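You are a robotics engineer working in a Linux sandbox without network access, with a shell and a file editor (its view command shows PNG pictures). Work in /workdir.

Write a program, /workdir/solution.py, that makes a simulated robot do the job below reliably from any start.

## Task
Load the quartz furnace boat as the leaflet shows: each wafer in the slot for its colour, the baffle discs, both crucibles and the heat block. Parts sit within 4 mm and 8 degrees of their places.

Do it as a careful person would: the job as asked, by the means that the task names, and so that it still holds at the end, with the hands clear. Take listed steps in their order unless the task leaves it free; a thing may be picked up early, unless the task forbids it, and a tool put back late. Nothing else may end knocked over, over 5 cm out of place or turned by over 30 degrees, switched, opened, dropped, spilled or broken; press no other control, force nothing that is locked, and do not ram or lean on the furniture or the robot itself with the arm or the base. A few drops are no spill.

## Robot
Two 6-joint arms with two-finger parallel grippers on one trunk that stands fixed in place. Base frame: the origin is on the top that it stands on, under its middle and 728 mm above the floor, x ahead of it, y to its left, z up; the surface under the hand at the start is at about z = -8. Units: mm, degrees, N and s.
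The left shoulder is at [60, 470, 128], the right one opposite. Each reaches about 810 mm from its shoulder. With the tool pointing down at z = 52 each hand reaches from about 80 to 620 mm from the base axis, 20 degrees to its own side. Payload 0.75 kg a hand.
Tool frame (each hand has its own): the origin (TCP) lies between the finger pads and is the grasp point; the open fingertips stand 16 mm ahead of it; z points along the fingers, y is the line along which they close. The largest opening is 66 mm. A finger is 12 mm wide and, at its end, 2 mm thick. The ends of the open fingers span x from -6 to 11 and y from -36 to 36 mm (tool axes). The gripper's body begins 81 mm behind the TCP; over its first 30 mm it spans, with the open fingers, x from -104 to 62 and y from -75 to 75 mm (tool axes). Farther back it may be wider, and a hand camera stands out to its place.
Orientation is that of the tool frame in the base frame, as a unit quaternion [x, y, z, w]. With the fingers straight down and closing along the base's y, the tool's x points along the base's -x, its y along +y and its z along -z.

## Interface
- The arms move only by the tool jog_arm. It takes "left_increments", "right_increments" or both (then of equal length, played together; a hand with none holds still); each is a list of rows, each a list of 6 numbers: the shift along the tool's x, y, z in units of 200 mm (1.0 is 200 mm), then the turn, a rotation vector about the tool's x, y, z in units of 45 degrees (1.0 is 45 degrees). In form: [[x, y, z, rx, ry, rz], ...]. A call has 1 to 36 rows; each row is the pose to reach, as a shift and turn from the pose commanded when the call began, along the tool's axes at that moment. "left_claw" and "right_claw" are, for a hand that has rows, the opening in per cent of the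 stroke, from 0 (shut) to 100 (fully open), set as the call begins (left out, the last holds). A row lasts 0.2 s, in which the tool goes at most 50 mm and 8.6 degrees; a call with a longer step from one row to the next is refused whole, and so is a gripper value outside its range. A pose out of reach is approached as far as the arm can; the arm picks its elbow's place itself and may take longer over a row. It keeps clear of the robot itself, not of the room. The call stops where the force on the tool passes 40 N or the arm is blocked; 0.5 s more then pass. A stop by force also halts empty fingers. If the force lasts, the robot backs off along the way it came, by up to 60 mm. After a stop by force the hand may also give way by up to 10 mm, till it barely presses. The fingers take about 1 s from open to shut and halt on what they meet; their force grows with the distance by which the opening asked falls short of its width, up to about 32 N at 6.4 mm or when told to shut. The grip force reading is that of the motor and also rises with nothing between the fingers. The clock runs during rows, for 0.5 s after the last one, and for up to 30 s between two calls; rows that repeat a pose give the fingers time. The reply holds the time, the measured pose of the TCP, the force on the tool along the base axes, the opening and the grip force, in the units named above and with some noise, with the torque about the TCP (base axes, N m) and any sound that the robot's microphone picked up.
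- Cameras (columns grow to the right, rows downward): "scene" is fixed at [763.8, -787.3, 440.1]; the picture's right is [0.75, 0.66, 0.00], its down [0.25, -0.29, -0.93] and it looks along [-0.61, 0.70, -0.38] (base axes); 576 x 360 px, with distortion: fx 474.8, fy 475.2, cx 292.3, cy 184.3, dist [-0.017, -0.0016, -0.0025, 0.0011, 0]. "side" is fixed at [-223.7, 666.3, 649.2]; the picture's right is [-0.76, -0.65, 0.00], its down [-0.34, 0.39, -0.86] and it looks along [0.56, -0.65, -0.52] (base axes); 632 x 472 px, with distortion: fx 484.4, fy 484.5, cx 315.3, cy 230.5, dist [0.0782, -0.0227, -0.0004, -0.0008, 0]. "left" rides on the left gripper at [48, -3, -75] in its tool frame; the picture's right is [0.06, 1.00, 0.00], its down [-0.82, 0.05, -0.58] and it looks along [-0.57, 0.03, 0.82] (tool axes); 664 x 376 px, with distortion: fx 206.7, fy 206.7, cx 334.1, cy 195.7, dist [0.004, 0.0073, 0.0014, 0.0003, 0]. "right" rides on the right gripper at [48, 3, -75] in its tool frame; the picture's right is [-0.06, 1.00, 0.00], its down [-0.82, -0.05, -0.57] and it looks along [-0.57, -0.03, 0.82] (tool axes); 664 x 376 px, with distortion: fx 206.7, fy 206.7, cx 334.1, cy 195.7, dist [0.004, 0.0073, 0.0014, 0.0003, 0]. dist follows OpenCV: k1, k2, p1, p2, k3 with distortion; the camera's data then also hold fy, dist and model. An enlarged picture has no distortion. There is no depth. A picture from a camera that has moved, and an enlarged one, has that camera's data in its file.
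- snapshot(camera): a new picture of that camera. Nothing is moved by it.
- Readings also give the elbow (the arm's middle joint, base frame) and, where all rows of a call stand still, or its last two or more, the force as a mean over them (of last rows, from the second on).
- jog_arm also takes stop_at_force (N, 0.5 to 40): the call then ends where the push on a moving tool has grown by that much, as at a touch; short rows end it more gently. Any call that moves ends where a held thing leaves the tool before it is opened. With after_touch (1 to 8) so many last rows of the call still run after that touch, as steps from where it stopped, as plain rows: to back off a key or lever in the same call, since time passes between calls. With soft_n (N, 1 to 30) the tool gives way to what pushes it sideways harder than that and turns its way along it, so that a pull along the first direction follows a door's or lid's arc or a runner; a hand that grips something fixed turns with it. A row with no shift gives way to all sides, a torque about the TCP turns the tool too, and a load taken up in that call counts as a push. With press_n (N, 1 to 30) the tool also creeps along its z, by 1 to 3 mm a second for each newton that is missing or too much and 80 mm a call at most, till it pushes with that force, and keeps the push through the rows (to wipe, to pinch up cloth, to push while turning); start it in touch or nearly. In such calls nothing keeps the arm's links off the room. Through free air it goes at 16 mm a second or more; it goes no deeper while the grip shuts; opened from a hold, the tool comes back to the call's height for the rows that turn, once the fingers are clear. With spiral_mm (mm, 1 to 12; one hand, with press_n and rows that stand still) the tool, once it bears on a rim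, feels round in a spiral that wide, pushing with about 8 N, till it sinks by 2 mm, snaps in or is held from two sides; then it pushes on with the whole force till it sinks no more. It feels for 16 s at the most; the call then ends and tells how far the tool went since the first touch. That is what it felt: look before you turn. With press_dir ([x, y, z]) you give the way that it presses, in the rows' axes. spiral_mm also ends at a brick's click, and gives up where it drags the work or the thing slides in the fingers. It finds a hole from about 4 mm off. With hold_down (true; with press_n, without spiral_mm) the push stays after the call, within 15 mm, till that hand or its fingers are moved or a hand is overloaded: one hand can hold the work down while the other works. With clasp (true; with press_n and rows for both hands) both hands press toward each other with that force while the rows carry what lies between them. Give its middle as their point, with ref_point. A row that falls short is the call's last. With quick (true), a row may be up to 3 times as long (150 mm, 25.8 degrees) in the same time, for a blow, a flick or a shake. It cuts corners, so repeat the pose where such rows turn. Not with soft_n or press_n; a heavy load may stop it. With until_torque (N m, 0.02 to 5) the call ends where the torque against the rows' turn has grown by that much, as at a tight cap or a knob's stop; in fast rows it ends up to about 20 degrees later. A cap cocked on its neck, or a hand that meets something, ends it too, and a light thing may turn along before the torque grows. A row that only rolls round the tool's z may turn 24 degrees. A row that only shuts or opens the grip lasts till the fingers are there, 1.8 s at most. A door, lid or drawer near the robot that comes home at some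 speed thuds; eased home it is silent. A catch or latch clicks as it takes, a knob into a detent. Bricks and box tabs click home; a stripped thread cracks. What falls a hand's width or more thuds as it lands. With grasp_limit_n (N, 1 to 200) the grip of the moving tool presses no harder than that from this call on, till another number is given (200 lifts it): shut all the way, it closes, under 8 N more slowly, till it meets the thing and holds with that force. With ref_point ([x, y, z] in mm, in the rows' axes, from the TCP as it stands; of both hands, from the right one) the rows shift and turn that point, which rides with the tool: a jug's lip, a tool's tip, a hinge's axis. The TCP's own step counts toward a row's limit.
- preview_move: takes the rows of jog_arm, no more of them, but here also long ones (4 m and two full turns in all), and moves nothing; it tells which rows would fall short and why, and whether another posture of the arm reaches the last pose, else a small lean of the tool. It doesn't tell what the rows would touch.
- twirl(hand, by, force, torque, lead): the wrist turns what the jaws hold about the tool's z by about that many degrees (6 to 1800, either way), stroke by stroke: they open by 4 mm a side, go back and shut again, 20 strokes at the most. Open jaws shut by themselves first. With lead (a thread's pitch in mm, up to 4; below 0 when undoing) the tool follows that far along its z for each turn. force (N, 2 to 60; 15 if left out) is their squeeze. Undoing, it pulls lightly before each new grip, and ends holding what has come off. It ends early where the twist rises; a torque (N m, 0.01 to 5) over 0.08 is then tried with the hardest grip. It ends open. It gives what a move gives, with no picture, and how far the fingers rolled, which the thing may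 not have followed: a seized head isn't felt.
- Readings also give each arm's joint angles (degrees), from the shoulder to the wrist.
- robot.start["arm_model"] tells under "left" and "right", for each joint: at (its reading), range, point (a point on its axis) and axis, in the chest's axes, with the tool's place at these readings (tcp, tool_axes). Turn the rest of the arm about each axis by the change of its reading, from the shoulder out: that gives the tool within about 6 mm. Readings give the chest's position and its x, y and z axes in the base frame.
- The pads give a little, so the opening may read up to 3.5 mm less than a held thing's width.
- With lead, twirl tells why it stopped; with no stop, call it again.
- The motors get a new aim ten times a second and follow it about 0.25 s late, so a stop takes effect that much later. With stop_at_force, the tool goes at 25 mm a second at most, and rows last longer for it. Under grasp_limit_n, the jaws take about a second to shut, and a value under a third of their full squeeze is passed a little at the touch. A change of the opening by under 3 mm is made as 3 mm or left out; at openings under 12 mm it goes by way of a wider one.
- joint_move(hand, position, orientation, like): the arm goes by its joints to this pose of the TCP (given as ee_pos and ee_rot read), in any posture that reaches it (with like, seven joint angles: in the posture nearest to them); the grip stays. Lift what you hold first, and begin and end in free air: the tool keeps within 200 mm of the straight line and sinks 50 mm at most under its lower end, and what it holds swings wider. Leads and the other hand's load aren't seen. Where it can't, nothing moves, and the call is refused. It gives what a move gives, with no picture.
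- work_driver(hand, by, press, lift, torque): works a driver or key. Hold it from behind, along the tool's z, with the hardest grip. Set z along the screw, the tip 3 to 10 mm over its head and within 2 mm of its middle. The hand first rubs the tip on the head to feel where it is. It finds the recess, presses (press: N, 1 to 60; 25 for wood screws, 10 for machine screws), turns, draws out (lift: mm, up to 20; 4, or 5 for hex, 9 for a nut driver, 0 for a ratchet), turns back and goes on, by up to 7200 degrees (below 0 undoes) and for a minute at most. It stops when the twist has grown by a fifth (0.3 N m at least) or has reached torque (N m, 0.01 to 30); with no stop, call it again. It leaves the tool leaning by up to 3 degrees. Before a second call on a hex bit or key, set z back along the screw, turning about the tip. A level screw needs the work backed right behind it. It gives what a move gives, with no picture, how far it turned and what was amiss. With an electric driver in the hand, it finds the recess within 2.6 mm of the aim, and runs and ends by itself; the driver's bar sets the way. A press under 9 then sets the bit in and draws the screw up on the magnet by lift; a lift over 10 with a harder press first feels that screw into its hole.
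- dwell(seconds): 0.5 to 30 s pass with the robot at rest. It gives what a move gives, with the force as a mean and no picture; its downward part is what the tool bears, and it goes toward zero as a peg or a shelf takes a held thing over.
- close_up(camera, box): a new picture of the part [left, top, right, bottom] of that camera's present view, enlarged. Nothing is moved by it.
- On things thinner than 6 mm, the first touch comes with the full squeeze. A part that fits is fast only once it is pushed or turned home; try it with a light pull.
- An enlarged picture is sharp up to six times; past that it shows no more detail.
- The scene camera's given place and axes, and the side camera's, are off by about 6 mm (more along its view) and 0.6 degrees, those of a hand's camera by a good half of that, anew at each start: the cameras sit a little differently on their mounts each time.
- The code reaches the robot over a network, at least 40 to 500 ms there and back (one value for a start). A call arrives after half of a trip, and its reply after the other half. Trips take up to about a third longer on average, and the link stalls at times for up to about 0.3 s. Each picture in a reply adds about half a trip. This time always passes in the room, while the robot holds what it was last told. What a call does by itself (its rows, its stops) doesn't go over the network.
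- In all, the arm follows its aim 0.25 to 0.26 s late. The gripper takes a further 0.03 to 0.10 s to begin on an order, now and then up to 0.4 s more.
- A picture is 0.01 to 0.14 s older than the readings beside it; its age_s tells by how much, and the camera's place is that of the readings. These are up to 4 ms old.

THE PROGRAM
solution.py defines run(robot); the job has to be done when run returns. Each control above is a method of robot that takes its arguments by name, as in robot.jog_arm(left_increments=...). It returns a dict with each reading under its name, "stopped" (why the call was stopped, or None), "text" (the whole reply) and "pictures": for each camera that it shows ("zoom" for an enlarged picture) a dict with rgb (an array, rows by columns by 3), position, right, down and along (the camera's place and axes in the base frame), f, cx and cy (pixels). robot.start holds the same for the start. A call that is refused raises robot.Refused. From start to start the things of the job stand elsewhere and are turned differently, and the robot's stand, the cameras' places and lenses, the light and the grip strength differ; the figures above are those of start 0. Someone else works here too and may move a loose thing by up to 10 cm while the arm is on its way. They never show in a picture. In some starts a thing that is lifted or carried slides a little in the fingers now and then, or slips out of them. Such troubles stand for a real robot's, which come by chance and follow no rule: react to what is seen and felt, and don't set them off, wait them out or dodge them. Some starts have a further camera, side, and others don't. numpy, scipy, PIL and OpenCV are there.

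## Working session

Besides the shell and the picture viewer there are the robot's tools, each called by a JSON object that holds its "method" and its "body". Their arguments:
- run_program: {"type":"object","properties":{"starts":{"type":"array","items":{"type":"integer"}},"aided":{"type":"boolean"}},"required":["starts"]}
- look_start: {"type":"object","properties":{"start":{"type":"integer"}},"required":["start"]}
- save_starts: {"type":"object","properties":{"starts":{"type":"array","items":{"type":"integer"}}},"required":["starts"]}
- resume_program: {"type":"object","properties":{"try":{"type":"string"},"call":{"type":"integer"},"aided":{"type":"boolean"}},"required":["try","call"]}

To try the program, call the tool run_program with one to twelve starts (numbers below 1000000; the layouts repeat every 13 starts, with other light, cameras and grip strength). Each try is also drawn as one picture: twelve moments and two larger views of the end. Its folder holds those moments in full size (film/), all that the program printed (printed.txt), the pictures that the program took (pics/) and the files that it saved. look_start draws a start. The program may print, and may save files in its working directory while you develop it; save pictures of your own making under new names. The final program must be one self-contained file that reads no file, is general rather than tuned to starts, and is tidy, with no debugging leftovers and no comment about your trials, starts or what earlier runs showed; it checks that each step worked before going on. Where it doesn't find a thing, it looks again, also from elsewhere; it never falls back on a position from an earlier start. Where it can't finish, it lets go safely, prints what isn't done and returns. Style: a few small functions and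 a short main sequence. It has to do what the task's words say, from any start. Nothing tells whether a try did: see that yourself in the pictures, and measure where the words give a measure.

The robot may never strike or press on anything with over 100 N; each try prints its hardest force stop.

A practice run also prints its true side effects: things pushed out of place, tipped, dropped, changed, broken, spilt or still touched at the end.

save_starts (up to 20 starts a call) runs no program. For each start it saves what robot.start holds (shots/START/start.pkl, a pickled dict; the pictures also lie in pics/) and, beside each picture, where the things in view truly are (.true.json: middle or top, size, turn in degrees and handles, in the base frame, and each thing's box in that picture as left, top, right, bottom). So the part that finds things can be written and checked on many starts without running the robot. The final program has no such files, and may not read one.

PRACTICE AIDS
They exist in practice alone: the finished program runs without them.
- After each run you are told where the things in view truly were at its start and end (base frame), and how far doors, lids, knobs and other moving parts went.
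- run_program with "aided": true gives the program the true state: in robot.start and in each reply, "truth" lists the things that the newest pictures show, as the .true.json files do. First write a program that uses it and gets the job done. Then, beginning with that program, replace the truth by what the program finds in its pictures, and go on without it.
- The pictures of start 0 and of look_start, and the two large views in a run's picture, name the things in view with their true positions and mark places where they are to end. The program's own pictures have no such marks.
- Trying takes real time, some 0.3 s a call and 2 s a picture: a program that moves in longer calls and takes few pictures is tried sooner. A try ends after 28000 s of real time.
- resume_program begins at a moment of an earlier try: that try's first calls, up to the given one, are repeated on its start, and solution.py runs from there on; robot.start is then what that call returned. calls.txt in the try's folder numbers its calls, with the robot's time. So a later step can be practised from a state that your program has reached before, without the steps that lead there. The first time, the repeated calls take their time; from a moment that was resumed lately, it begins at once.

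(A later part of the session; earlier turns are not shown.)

{"method": "run_program", "body": {"starts": [150,151,152,153,154,155,156,157,158,159,160,161]}}

```text
start 150: the program ran to its end; ended at 610 s after 394 calls; force stops 0; side effects: none; picture: runs/023_start150/film.png
truly, at the start (base frame, mm): coated wafer middle [245.0, 166.0, 33.0], turned -3.0 degrees; dummy wafer middle [275.0, 165.0, 33.0], turned -3.0 degrees; baffle disc middle [305.0, 163.0, 33.0], turned -3.0 degrees; coated wafer middle [335.0, 162.0, 33.0], turned -3.0 degrees; coated wafer middle [365.0, 160.0, 33.0], turned -3.0 degrees; coated wafer middle [213.0, -443.0, 33.0], turned -3.0 degrees; coated wafer middle [243.0, -444.0, 33.0], turned -3.0 degrees; baffle disc middle [273.0, -446.0, 33.0], turned -3.0 degrees; coated wafer middle [303.0, -447.0, 33.0], turned -3.0 degrees; dummy wafer middle [333.0, -449.0, 33.0], turned -3.0 degrees; sulfur crucible middle [435.0, -236.0, 9.0], turned 118.0 degrees; oxide crucible middle [126.0, -223.0, 9.0], turned 83.0 degrees; heat block middle [363.0, -269.0, 21.0], turned -39.0 degrees; gun chimney middle [312.0, 574.0, 93.0], turned -93.0 degrees; ground shield middle [312.0, 574.0, 53.0], turned -93.0 degrees; eroded target middle [293.0, 404.0, 26.0], turned -93.0 degrees
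truly, at the end (base frame, mm): coated wafer middle [299.0, -234.0, 39.0], turned 87.0 degrees; dummy wafer middle [306.0, -103.0, 39.0], turned -94.0 degrees; baffle disc middle [307.0, -81.0, 39.0], turned -93.0 degrees; coated wafer middle [300.0, -212.0, 39.0], turned -93.0 degrees; coated wafer middle [301.0, -191.0, 39.0], turned -93.0 degrees; coated wafer middle [302.0, -169.0, 39.0], turned 87.0 degrees; coated wafer middle [305.0, -125.0, 39.0], turned 87.0 degrees; baffle disc middle [297.0, -278.0, 39.0], turned -93.0 degrees; coated wafer middle [304.0, -146.0, 39.0], turned -93.0 degrees; dummy wafer middle [298.0, -256.0, 39.0], turned -93.0 degrees; sulfur crucible middle [312.0, 22.0, 21.0], turned -93.0 degrees; oxide crucible middle [309.0, -33.0, 21.0], turned 87.0 degrees; heat block middle [294.0, -317.0, 34.0], turned -93.0 degrees; gun chimney middle [312.0, 574.0, 93.0], turned -93.0 degrees; ground shield middle [312.0, 574.0, 53.0], turned -93.0 degrees; eroded target middle [293.0, 404.0, 26.0], turned -93.0 degrees

start 151: the program ran to its end; ended at 648 s after 358 calls; force stops 0; side effects: none; picture: runs/023_start151/film.png
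truly, at the start (base frame, mm): coated wafer middle [238.0, 156.0, 33.0], turned -3.0 degrees; dummy wafer middle [268.0, 155.0, 33.0], turned -3.0 degrees; baffle disc middle [298.0, 153.0, 33.0], turned -3.0 degrees; coated wafer middle [328.0, 152.0, 33.0], turned -3.0 degrees; coated wafer middle [358.0, 151.0, 33.0], turned -3.0 degrees; coated wafer middle [210.0, -453.0, 33.0], turned -3.0 degrees; coated wafer middle [240.0, -455.0, 33.0], turned -3.0 degrees; baffle disc middle [270.0, -456.0, 33.0], turned -3.0 degrees; coated wafer middle [300.0, -457.0, 33.0], turned -3.0 degrees; dummy wafer middle [330.0, -459.0, 33.0], turned -3.0 degrees; sulfur crucible middle [373.0, -185.0, 9.0], turned -125.0 degrees; oxide crucible middle [209.0, -239.0, 9.0], turned -93.0 degrees; heat block middle [445.0, -542.0, 21.0], turned -102.0 degrees; gun chimney middle [302.0, 564.0, 93.0], turned -93.0 degrees; ground shield middle [302.0, 564.0, 53.0], turned -93.0 degrees; eroded target middle [284.0, 394.0, 26.0], turned -93.0 degrees
truly, at the end (base frame, mm): coated wafer middle [294.0, -244.0, 39.0], turned -93.0 degrees; dummy wafer middle [300.0, -112.0, 39.0], turned 88.0 degrees; baffle disc middle [301.0, -90.0, 39.0], turned -93.0 degrees; coated wafer middle [295.0, -222.0, 39.0], turned -93.0 degrees; coated wafer middle [296.0, -200.0, 39.0], turned -93.0 degrees; coated wafer middle [297.0, -178.0, 39.0], turned 87.0 degrees; coated wafer middle [299.0, -134.0, 39.0], turned 87.0 degrees; baffle disc middle [292.0, -288.0, 39.0], turned -93.0 degrees; coated wafer middle [298.0, -156.0, 39.0], turned 88.0 degrees; dummy wafer middle [293.0, -266.0, 39.0], turned 87.0 degrees; sulfur crucible middle [306.0, 14.0, 21.0], turned -93.0 degrees;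 oxide crucible middle [304.0, -42.0, 21.0], turned 87.0 degrees; heat block middle [291.0, -328.0, 34.0], turned -93.0 degrees; gun chimney middle [302.0, 564.0, 93.0], turned -93.0 degrees; ground shield middle [302.0, 564.0, 53.0], turned -93.0 degrees; eroded target middle [284.0, 394.0, 26.0], turned -93.0 degrees

start 152: the program ran to its end; ended at 732 s after 453 calls; force stops 0; side effects: none; picture: runs/023_start152/film.png
truly, at the start (base frame, mm): coated wafer middle [232.0, 129.0, 33.0], turned -4.0 degrees; dummy wafer middle [261.0, 127.0, 33.0], turned -4.0 degrees; baffle disc middle [291.0, 125.0, 33.0], turned -4.0 degrees; coated wafer middle [321.0, 123.0, 33.0], turned -4.0 degrees; coated wafer middle [351.0, 121.0, 33.0], turned -4.0 degrees; coated wafer middle [192.0, -480.0, 33.0], turned -4.0 degrees; coated wafer middle [222.0, -482.0, 33.0], turned -4.0 degrees; baffle disc middle [252.0, -484.0, 33.0], turned -4.0 degrees; coated wafer middle [282.0, -486.0, 33.0], turned -4.0 degrees; dummy wafer middle [312.0, -488.0, 33.0], turned -4.0 degrees; sulfur crucible middle [154.0, -167.0, 9.0], turned 109.0 degrees; oxide crucible middle [351.0, -253.0, 9.0], turned 133.0 degrees; heat block middle [395.0, -338.0, 21.0], turned -119.0 degrees; gun chimney middle [303.0, 535.0, 93.0], turned -94.0 degrees; ground shield middle [303.0, 535.0, 53.0], turned -94.0 degrees; eroded target middle [282.0, 366.0, 26.0], turned -94.0 degrees
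truly, at the end (base frame, mm): coated wafer middle [280.0, -272.0, 39.0], turned -94.0 degrees; dummy wafer middle [289.0, -140.0, 39.0], turned -94.0 degrees; baffle disc middle [290.0, -119.0, 39.0], turned 86.0 degrees; coated wafer middle [282.0, -250.0, 39.0], turned -94.0 degrees; coated wafer middle [283.0, -228.0, 39.0], turned -94.0 degrees; coated wafer middle [285.0, -206.0, 39.0], turned 86.0 degrees; coated wafer middle [288.0, -162.0, 39.0], turned 86.0 degrees; baffle disc middle [278.0, -316.0, 39.0], turned 86.0 degrees; coated wafer middle [286.0, -184.0, 39.0], turned -94.0 degrees; dummy wafer middle [279.0, -294.0, 39.0], turned -94.0 degrees; sulfur crucible middle [298.0, -14.0, 21.0], turned 86.0 degrees; oxide crucible middle [293.0, -71.0, 21.0], turned 86.0 degrees; heat block middle [275.0, -355.0, 34.0], turned 86.0 degrees; gun chimney middle [303.0, 535.0, 93.0], turned -94.0 degrees; ground shield middle [303.0, 535.0, 53.0], turned -94.0 degrees; eroded target middle [282.0, 366.0, 26.0], turned -94.0 degrees
oxide crucible: it is no longer where it was seen

start 153: the program ran to its end; ended at 714 s after 380 calls; force stops 0; side effects: none; picture: runs/023_start153/film.png
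truly, at the start (base frame, mm): coated wafer middle [219.0, 115.0, 35.0], turned 3.0 degrees; dummy wafer middle [249.0, 117.0, 35.0], turned 3.0 degrees; baffle disc middle [279.0, 119.0, 35.0], turned 3.0 degrees; coated wafer middle [309.0, 120.0, 35.0], turned 3.0 degrees; coated wafer middle [339.0, 122.0, 35.0], turned 3.0 degrees; coated wafer middle [252.0, -494.0, 35.0], turned 3.0 degrees; coated wafer middle [282.0, -492.0, 35.0], turned 3.0 degrees; baffle disc middle [312.0, -491.0, 35.0], turned 3.0 degrees; coated wafer middle [342.0, -489.0, 35.0], turned 3.0 degrees; dummy wafer middle [372.0, -487.0, 35.0], turned 3.0 degrees; sulfur crucible middle [154.0, 61.0, 11.0], turned 41.0 degrees; oxide crucible middle [441.0, 201.0, 11.0], turned 41.0 degrees; heat block middle [466.0, -194.0, 23.0], turned -66.0 degrees; gun chimney middle [242.0, 527.0, 95.0], turned -87.0 degrees; ground shield middle [242.0, 527.0, 55.0], turned -87.0 degrees; magnetron leaflet middle [611.0, 547.0, 132.0], turned -87.0 degrees
truly, at the end (base frame, mm): coated wafer middle [311.0, -189.0, 41.0], turned 93.0 degrees; dummy wafer middle [308.0, -145.0, 41.0], turned 93.0 degrees; baffle disc middle [307.0, -124.0, 41.0], turned -87.0 degrees; coated wafer middle [314.0, -255.0, 41.0], turned 93.0 degrees; coated wafer middle [313.0, -233.0, 41.0], turned 93.0 degrees; coated wafer middle [312.0, -211.0, 41.0], turned -87.0 degrees; coated wafer middle [310.0, -167.0, 41.0], turned 93.0 degrees; baffle disc middle [318.0, -321.0, 41.0], turned 93.0 degrees; coated wafer middle [315.0, -277.0, 41.0], turned 93.0 degrees; dummy wafer middle [316.0, -299.0, 41.0], turned -87.0 degrees; sulfur crucible middle [302.0, -19.0, 23.0], turned 93.0 degrees; oxide crucible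 middle [305.0, -75.0, 23.0], turned -86.0 degrees; heat block middle [320.0, -359.0, 36.0], turned -87.0 degrees; gun chimney middle [242.0, 527.0, 95.0], turned -87.0 degrees; ground shield middle [242.0, 527.0, 55.0], turned -87.0 degrees; eroded target middle [241.0, 357.0, 28.0], turned -87.0 degrees

start 154: the program ran to its end; ended at 652 s after 364 calls; force stops 0; side effects: none; picture: runs/023_start154/film.png
truly, at the start (base frame, mm): coated wafer middle [240.0, 210.0, 27.0], turned 2.0 degrees; dummy wafer middle [270.0, 211.0, 27.0], turned 2.0 degrees; baffle disc middle [300.0, 213.0, 27.0], turned 2.0 degrees; coated wafer middle [330.0, 214.0, 27.0], turned 2.0 degrees; coated wafer middle [360.0, 215.0, 27.0], turned 2.0 degrees; coated wafer middle [266.0, -399.0, 27.0], turned 2.0 degrees; coated wafer middle [296.0, -398.0, 27.0], turned 2.0 degrees; baffle disc middle [326.0, -397.0, 27.0], turned 2.0 degrees; coated wafer middle [356.0, -396.0, 27.0], turned 2.0 degrees; dummy wafer middle [386.0, -394.0, 27.0], turned 2.0 degrees; sulfur crucible middle [447.0, -159.0, 3.0], turned -47.0 degrees; oxide crucible middle [181.0, -240.0, 3.0], turned 125.0 degrees; heat block middle [433.0, -73.0, 15.0], turned 169.0 degrees; quartz boat middle [328.0, -91.0, 15.0], turned -88.0 degrees; furnace boat leaflet middle [624.0, -82.0, 124.0], turned -80.0 degrees; eroded target middle [265.0, 451.0, 20.0], turned -88.0 degrees
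truly, at the end (base frame, mm): coated wafer middle [332.0, -183.0, 33.0], turned -87.0 degrees; dummy wafer middle [326.0, -51.0, 33.0], turned 93.0 degrees; baffle disc middle [325.0, -29.0, 33.0], turned 92.0 degrees; coated wafer middle [331.0, -161.0, 33.0], turned -87.0 degrees; coated wafer middle [330.0, -139.0, 33.0], turned -88.0 degrees; coated wafer middle [329.0, -117.0, 33.0], turned -88.0 degrees; coated wafer middle [327.0, -73.0, 33.0], turned -88.0 degrees; baffle disc middle [334.0, -227.0, 33.0], turned 92.0 degrees; coated wafer middle [328.0, -95.0, 33.0], turned 92.0 degrees; dummy wafer middle [333.0, -205.0, 33.0], turned -88.0 degrees; sulfur crucible middle [322.0, 75.0, 15.0], turned 92.0 degrees; oxide crucible middle [323.0, 18.0, 15.0], turned 92.0 degrees; heat block middle [335.0, -266.0, 28.0], turned 92.0 degrees; eroded target middle [265.0, 451.0, 20.0], turned -88.0 degrees; ground shield middle [268.0, 622.0, 47.0], turned -88.0 degrees; quartz boat middle [328.0, -91.0, 15.0], turned -88.0 degrees

start 155: the program ran to its end; ended at 625 s after 365 calls; force stops 0; side effects: none; picture: runs/023_start155/film.png
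truly, at the start (base frame, mm): coated wafer middle [254.0, 187.0, 30.0], turned 1.0 degrees; dummy wafer middle [284.0, 187.0, 30.0], turned 1.0 degrees; baffle disc middle [314.0, 188.0, 30.0], turned 1.0 degrees; coated wafer middle [344.0, 188.0, 30.0], turned 1.0 degrees; coated wafer middle [374.0, 189.0, 30.0], turned 1.0 degrees; coated wafer middle [266.0, -423.0, 30.0], turned 1.0 degrees; coated wafer middle [296.0, -423.0, 30.0], turned 1.0 degrees; baffle disc middle [326.0, -422.0, 30.0], turned 1.0 degrees; coated wafer middle [356.0, -421.0, 30.0], turned 1.0 degrees; dummy wafer middle [386.0, -421.0, 30.0], turned 1.0 degrees; sulfur crucible middle [447.0, 23.0, 6.0], turned 35.0 degrees; oxide crucible middle [212.0, -172.0, 6.0], turned 53.0 degrees; heat block middle [499.0, -417.0, 18.0], turned 72.0 degrees; gun chimney middle [291.0, 598.0, 90.0], turned -89.0 degrees; ground shield middle [291.0, 598.0, 50.0], turned -89.0 degrees; eroded target middle [285.0, 427.0, 23.0], turned -89.0 degrees
truly, at the end (base frame, mm): coated wafer middle [335.0, -121.0, 36.0], turned -89.0 degrees; dummy wafer middle [334.0, -77.0, 36.0], turned -89.0 degrees; baffle disc middle [334.0, -54.0, 36.0], turned -89.0 degrees; coated wafer middle [336.0, -187.0, 36.0], turned -89.0 degrees; coated wafer middle [336.0, -165.0, 36.0], turned -89.0 degrees; coated wafer middle [336.0, -143.0, 36.0], turned -89.0 degrees; coated wafer middle [335.0, -99.0, 36.0], turned -89.0 degrees; baffle disc middle [338.0, -253.0, 36.0], turned -89.0 degrees; coated wafer middle [337.0, -209.0, 36.0], turned 91.0 degrees; dummy wafer middle [337.0, -231.0, 36.0], turned -89.0 degrees; sulfur crucible middle [332.0, 50.0, 18.0], turned 91.0 degrees; oxide crucible middle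 [332.0, -7.0, 18.0], turned 91.0 degrees; heat block middle [338.0, -292.0, 31.0], turned -89.0 degrees; gun chimney middle [291.0, 598.0, 90.0], turned -89.0 degrees; eroded target middle [285.0, 427.0, 23.0], turned -89.0 degrees; ground shield middle [291.0, 598.0, 50.0], turned -89.0 degrees

start 156: the program ran to its end; ended at 779 s after 360 calls; force stops 0; side effects: none; picture: runs/023_start156/film.png
truly, at the start (base frame, mm): coated wafer middle [220.0, 155.0, 30.0], turned 2.0 degrees; dummy wafer middle [250.0, 156.0, 30.0], turned 2.0 degrees; baffle disc middle [280.0, 158.0, 30.0], turned 2.0 degrees; coated wafer middle [310.0, 159.0, 30.0], turned 2.0 degrees; coated wafer middle [340.0, 160.0, 30.0], turned 2.0 degrees; coated wafer middle [245.0, -454.0, 30.0], turned 2.0 degrees; coated wafer middle [274.0, -453.0, 30.0], turned 2.0 degrees; baffle disc middle [304.0, -452.0, 30.0], turned 2.0 degrees; coated wafer middle [334.0, -451.0, 30.0], turned 2.0 degrees; dummy wafer middle [364.0, -450.0, 30.0], turned 2.0 degrees; sulfur crucible middle [426.0, -138.0, 6.0], turned 95.0 degrees; oxide crucible middle [85.0, 117.0, 6.0], turned -79.0 degrees; heat block middle [214.0, -302.0, 18.0], turned 83.0 degrees; gun chimney middle [249.0, 567.0, 90.0], turned -88.0 degrees; ground shield middle [249.0, 567.0, 50.0], turned -88.0 degrees; eroded target middle [246.0, 396.0, 23.0], turned -88.0 degrees
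truly, at the end (base frame, mm): coated wafer middle [311.0, -239.0, 36.0], turned 92.0 degrees; dummy wafer middle [306.0, -107.0, 36.0], turned -88.0 degrees; baffle disc middle [305.0, -85.0, 36.0], turned -88.0 degrees; coated wafer middle [310.0, -217.0, 36.0], turned -88.0 degrees; coated wafer middle [309.0, -195.0, 36.0], turned -87.0 degrees; coated wafer middle [308.0, -173.0, 36.0], turned 92.0 degrees; coated wafer middle [307.0, -129.0, 36.0], turned -88.0 degrees; baffle disc middle [313.0, -283.0, 36.0], turned 92.0 degrees; coated wafer middle [308.0, -151.0, 36.0], turned -88.0 degrees; dummy wafer middle [312.0, -261.0, 36.0], turned -88.0 degrees; sulfur crucible middle [301.0, 19.0, 18.0], turned -88.0 degrees; oxide crucible middle [303.0, -37.0, 18.0], turned -88.0 degrees; heat block middle [314.0, -322.0, 31.0], turned -88.0 degrees; gun chimney middle [249.0, 567.0, 90.0], turned -88.0 degrees; ground shield middle [249.0, 567.0, 50.0], turned -88.0 degrees; eroded target middle [246.0, 396.0, 23.0], turned -88.0 degrees

start 157: the program ran to its end; ended at 588 s after 358 calls; force stops 0; side effects: none; picture: runs/023_start157/film.png
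truly, at the start (base frame, mm): coated wafer middle [216.0, 108.0, 33.0], turned 0.0 degrees; dummy wafer middle [246.0, 108.0, 33.0], turned 0.0 degrees; baffle disc middle [276.0, 108.0, 33.0], turned 0.0 degrees; coated wafer middle [306.0, 108.0, 33.0], turned 0.0 degrees; coated wafer middle [336.0, 108.0, 33.0], turned 0.0 degrees; coated wafer middle [216.0, -502.0, 33.0], turned 0.0 degrees; coated wafer middle [246.0, -502.0, 33.0], turned 0.0 degrees; baffle disc middle [276.0, -502.0, 33.0], turned 0.0 degrees; coated wafer middle [306.0, -502.0, 33.0], turned 0.0 degrees; dummy wafer middle [336.0, -502.0, 33.0], turned 0.0 degrees; sulfur crucible middle [359.0, -197.0, 9.0], turned 2.0 degrees; oxide crucible middle [138.0, 17.0, 9.0], turned 45.0 degrees; heat block middle [490.0, -379.0, 22.0], turned -29.0 degrees; gun chimney middle [261.0, 518.0, 93.0], turned -90.0 degrees; ground shield middle [261.0, 518.0, 54.0], turned -90.0 degrees; eroded target middle [251.0, 348.0, 26.0], turned -90.0 degrees
truly, at the end (base frame, mm): coated wafer middle [291.0, -201.0, 39.0], turned -90.0 degrees; dummy wafer middle [291.0, -157.0, 39.0], turned 90.0 degrees; baffle disc middle [292.0, -135.0, 39.0], turned 90.0 degrees; coated wafer middle [291.0, -267.0, 39.0], turned -90.0 degrees; coated wafer middle [291.0, -245.0, 39.0], turned 90.0 degrees; coated wafer middle [291.0, -223.0, 39.0], turned -90.0 degrees; coated wafer middle [291.0, -179.0, 39.0], turned 90.0 degrees; baffle disc middle [291.0, -332.0, 39.0], turned 90.0 degrees; coated wafer middle [291.0, -288.0, 39.0], turned 90.0 degrees; dummy wafer middle [291.0, -310.0, 39.0], turned 90.0 degrees; sulfur crucible middle [292.0, -30.0, 21.0], turned 90.0 degrees; oxide crucible middle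 [292.0, -86.0, 21.0], turned 90.0 degrees; heat block middle [291.0, -373.0, 35.0], turned -90.0 degrees; gun chimney middle [261.0, 518.0, 93.0], turned -90.0 degrees; ground shield middle [261.0, 518.0, 54.0], turned -90.0 degrees; eroded target middle [251.0, 348.0, 26.0], turned -90.0 degrees

start 158: the program ran to its end; ended at 750 s after 351 calls; force stops 0; side effects: none; picture: runs/023_start158/film.png
truly, at the start (base frame, mm): coated wafer middle [196.0, 229.0, 32.0], turned 0.0 degrees; dummy wafer middle [226.0, 229.0, 32.0], turned 0.0 degrees; baffle disc middle [255.0, 229.0, 32.0], turned 0.0 degrees; coated wafer middle [286.0, 229.0, 32.0], turned 0.0 degrees; coated wafer middle [316.0, 229.0, 32.0], turned 0.0 degrees; coated wafer middle [196.0, -381.0, 32.0], turned 0.0 degrees; coated wafer middle [226.0, -381.0, 32.0], turned 0.0 degrees; baffle disc middle [256.0, -381.0, 32.0], turned 0.0 degrees; coated wafer middle [286.0, -381.0, 32.0], turned 0.0 degrees; dummy wafer middle [316.0, -381.0, 32.0], turned 0.0 degrees; sulfur crucible middle [410.0, 138.0, 8.0], turned -54.0 degrees; oxide crucible middle [63.0, -82.0, 8.0], turned 90.0 degrees; heat block middle [156.0, -54.0, 20.0], turned 78.0 degrees; quartz boat middle [271.0, -76.0, 20.0], turned -90.0 degrees; furnace boat leaflet middle [538.0, -179.0, 129.0], turned -75.0 degrees
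truly, at the end (base frame, mm): coated wafer middle [271.0, -168.0, 38.0], turned -90.0 degrees; dummy wafer middle [271.0, -36.0, 38.0], turned -90.0 degrees; baffle disc middle [271.0, -14.0, 38.0], turned -90.0 degrees; coated wafer middle [271.0, -146.0, 38.0], turned -90.0 degrees; coated wafer middle [271.0, -124.0, 38.0], turned -90.0 degrees; coated wafer middle [271.0, -102.0, 38.0], turned 90.0 degrees; coated wafer middle [271.0, -58.0, 38.0], turned 90.0 degrees; baffle disc middle [271.0, -212.0, 38.0], turned -90.0 degrees; coated wafer middle [271.0, -80.0, 38.0], turned -90.0 degrees; dummy wafer middle [271.0, -190.0, 38.0], turned 90.0 degrees; sulfur crucible middle [270.0, 90.0, 20.0], turned 90.0 degrees; oxide crucible middle [270.0, 35.0, 20.0], turned -90.0 degrees; heat block middle [271.0, -252.0, 33.0], turned 90.0 degrees; eroded target middle [230.0, 469.0, 25.0], turned -90.0 degrees; gun chimney middle [240.0, 639.0, 92.0], turned -90.0 degrees; ground shield middle [240.0, 639.0, 52.0], turned -90.0 degrees

start 159: the program ran to its end; ended at 618 s after 338 calls; force stops 0; side effects: none; picture: runs/023_start159/film.png
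truly, at the start (base frame, mm): coated wafer middle [233.0, 187.0, 26.0], turned -1.0 degrees; dummy wafer middle [263.0, 186.0, 26.0], turned -1.0 degrees; baffle disc middle [293.0, 186.0, 26.0], turned -1.0 degrees; coated wafer middle [323.0, 186.0, 26.0], turned -1.0 degrees; coated wafer middle [353.0, 185.0, 26.0], turned -1.0 degrees; coated wafer middle [226.0, -423.0, 26.0], turned -1.0 degrees; coated wafer middle [256.0, -424.0, 26.0], turned -1.0 degrees; baffle disc middle [286.0, -424.0, 26.0], turned -1.0 degrees; coated wafer middle [316.0, -424.0, 26.0], turned -1.0 degrees; dummy wafer middle [346.0, -425.0, 26.0], turned -1.0 degrees; sulfur crucible middle [410.0, 236.0, 2.0], turned 162.0 degrees; oxide crucible middle [206.0, -241.0, 2.0], turned 45.0 degrees; heat block middle [156.0, -154.0, 14.0], turned -32.0 degrees; gun chimney middle [282.0, 596.0, 86.0], turned -91.0 degrees; ground shield middle [282.0, 596.0, 46.0], turned -91.0 degrees; eroded target middle [270.0, 426.0, 19.0], turned -91.0 degrees
truly, at the end (base frame, mm): coated wafer middle [305.0, -123.0, 32.0], turned -91.0 degrees; dummy wafer middle [303.0, -233.0, 32.0], turned -91.0 degrees; baffle disc middle [305.0, -57.0, 32.0], turned 89.0 degrees; coated wafer middle [304.0, -189.0, 32.0], turned -91.0 degrees; coated wafer middle [304.0, -167.0, 32.0], turned -91.0 degrees; coated wafer middle [304.0, -145.0, 32.0], turned -91.0 degrees; coated wafer middle [305.0, -101.0, 32.0], turned -91.0 degrees; baffle disc middle [303.0, -255.0, 32.0], turned -91.0 degrees; coated wafer middle [304.0, -211.0, 32.0], turned -91.0 degrees; dummy wafer middle [305.0, -79.0, 32.0], turned -91.0 degrees; sulfur crucible middle [307.0, 48.0, 14.0], turned -91.0 degrees; oxide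 crucible middle [306.0, -8.0, 14.0], turned 89.0 degrees; heat block middle [303.0, -295.0, 27.0], turned -91.0 degrees; gun chimney middle [282.0, 596.0, 86.0], turned -91.0 degrees; eroded target middle [270.0, 426.0, 19.0], turned -91.0 degrees; ground shield middle [282.0, 596.0, 46.0], turned -91.0 degrees

start 160: the program ran to its end; ended at 646 s after 361 calls; force stops 0; side effects: none; picture: runs/023_start160/film.png
truly, at the start (base frame, mm): coated wafer middle [201.0, 220.0, 28.0], turned 7.0 degrees; dummy wafer middle [231.0, 223.0, 28.0], turned 7.0 degrees; baffle disc middle [260.0, 227.0, 28.0], turned 7.0 degrees; coated wafer middle [290.0, 231.0, 28.0], turned 7.0 degrees; coated wafer middle [320.0, 235.0, 28.0], turned 7.0 degrees; coated wafer middle [278.0, -386.0, 28.0], turned 7.0 degrees; coated wafer middle [308.0, -382.0, 28.0], turned 7.0 degrees; baffle disc middle [337.0, -378.0, 28.0], turned 7.0 degrees; coated wafer middle [367.0, -374.0, 28.0], turned 7.0 degrees; dummy wafer middle [397.0, -370.0, 28.0], turned 7.0 degrees; sulfur crucible middle [412.0, 190.0, 4.0], turned 117.0 degrees; oxide crucible middle [444.0, 49.0, 4.0], turned -86.0 degrees; heat block middle [477.0, -164.0, 17.0], turned 0.0 degrees; quartz boat middle [314.0, -74.0, 16.0], turned -83.0 degrees; furnace boat leaflet middle [659.0, -127.0, 126.0], turned -79.0 degrees
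truly, at the end (base frame, mm): coated wafer middle [314.0, -78.0, 34.0], turned -83.0 degrees; dummy wafer middle [309.0, -34.0, 34.0], turned 98.0 degrees; baffle disc middle [306.0, -12.0, 34.0], turned 97.0 degrees; coated wafer middle [323.0, -143.0, 34.0], turned -83.0 degrees; coated wafer middle [320.0, -121.0, 34.0], turned -83.0 degrees; coated wafer middle [317.0, -99.0, 34.0], turned -83.0 degrees; coated wafer middle [311.0, -56.0, 34.0], turned -83.0 degrees; baffle disc middle [331.0, -209.0, 34.0], turned 97.0 degrees; coated wafer middle [325.0, -165.0, 34.0], turned 97.0 degrees; dummy wafer middle [328.0, -187.0, 34.0], turned -83.0 degrees; sulfur crucible middle [293.0, 92.0, 16.0], turned 97.0 degrees; oxide crucible middle [299.0, 36.0, 16.0], turned -82.0 degrees; heat block middle [336.0, -248.0, 29.0], turned 97.0 degrees; eroded target middle [205.0, 462.0, 21.0], turned -83.0 degrees; gun chimney middle [193.0, 632.0, 88.0], turned -83.0 degrees; ground shield middle [193.0, 632.0, 48.0], turned -83.0 degrees

start 161: the program ran to its end; ended at 643 s after 388 calls; force stops 0; side effects: none; picture: runs/023_start161/film.png
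truly, at the start (base frame, mm): coated wafer middle [232.0, 174.0, 25.0], turned 1.0 degrees; dummy wafer middle [262.0, 174.0, 25.0], turned 1.0 degrees; baffle disc middle [292.0, 175.0, 25.0], turned 1.0 degrees; coated wafer middle [322.0, 175.0, 25.0], turned 1.0 degrees; coated wafer middle [352.0, 176.0, 25.0], turned 1.0 degrees; coated wafer middle [242.0, -436.0, 25.0], turned 1.0 degrees; coated wafer middle [272.0, -436.0, 25.0], turned 1.0 degrees; baffle disc middle [302.0, -435.0, 25.0], turned 1.0 degrees; coated wafer middle [332.0, -435.0, 25.0], turned 1.0 degrees; dummy wafer middle [362.0, -434.0, 25.0], turned 1.0 degrees; sulfur crucible middle [383.0, -148.0, 1.0], turned -15.0 degrees; oxide crucible middle [368.0, 291.0, 1.0], turned 16.0 degrees; heat block middle [572.0, -351.0, 13.0], turned 53.0 degrees; quartz boat middle [312.0, -130.0, 13.0], turned -89.0 degrees; furnace boat leaflet middle [635.0, -34.0, 123.0], turned -80.0 degrees
truly, at the end (base frame, mm): coated wafer middle [312.0, -134.0, 31.0], turned 90.0 degrees; dummy wafer middle [312.0, -90.0, 31.0], turned -89.0 degrees; baffle disc middle [311.0, -68.0, 31.0], turned -89.0 degrees; coated wafer middle [313.0, -200.0, 31.0], turned -89.0 degrees; coated wafer middle [313.0, -178.0, 31.0], turned -89.0 degrees; coated wafer middle [313.0, -156.0, 31.0], turned 91.0 degrees; coated wafer middle [312.0, -112.0, 31.0], turned 91.0 degrees; baffle disc middle [314.0, -266.0, 31.0], turned 91.0 degrees; coated wafer middle [314.0, -222.0, 31.0], turned 91.0 degrees; dummy wafer middle [314.0, -244.0, 31.0], turned 91.0 degrees; sulfur crucible middle [310.0, 36.0, 13.0], turned -89.0 degrees; oxide crucible middle [311.0, -21.0, 13.0], turned 91.0 degrees; heat block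 middle [315.0, -306.0, 26.0], turned 91.0 degrees; gun chimney middle [271.0, 584.0, 85.0], turned -89.0 degrees; ground shield middle [271.0, 584.0, 45.0], turned -89.0 degrees; eroded target middle [263.0, 414.0, 18.0], turned -89.0 degrees
```

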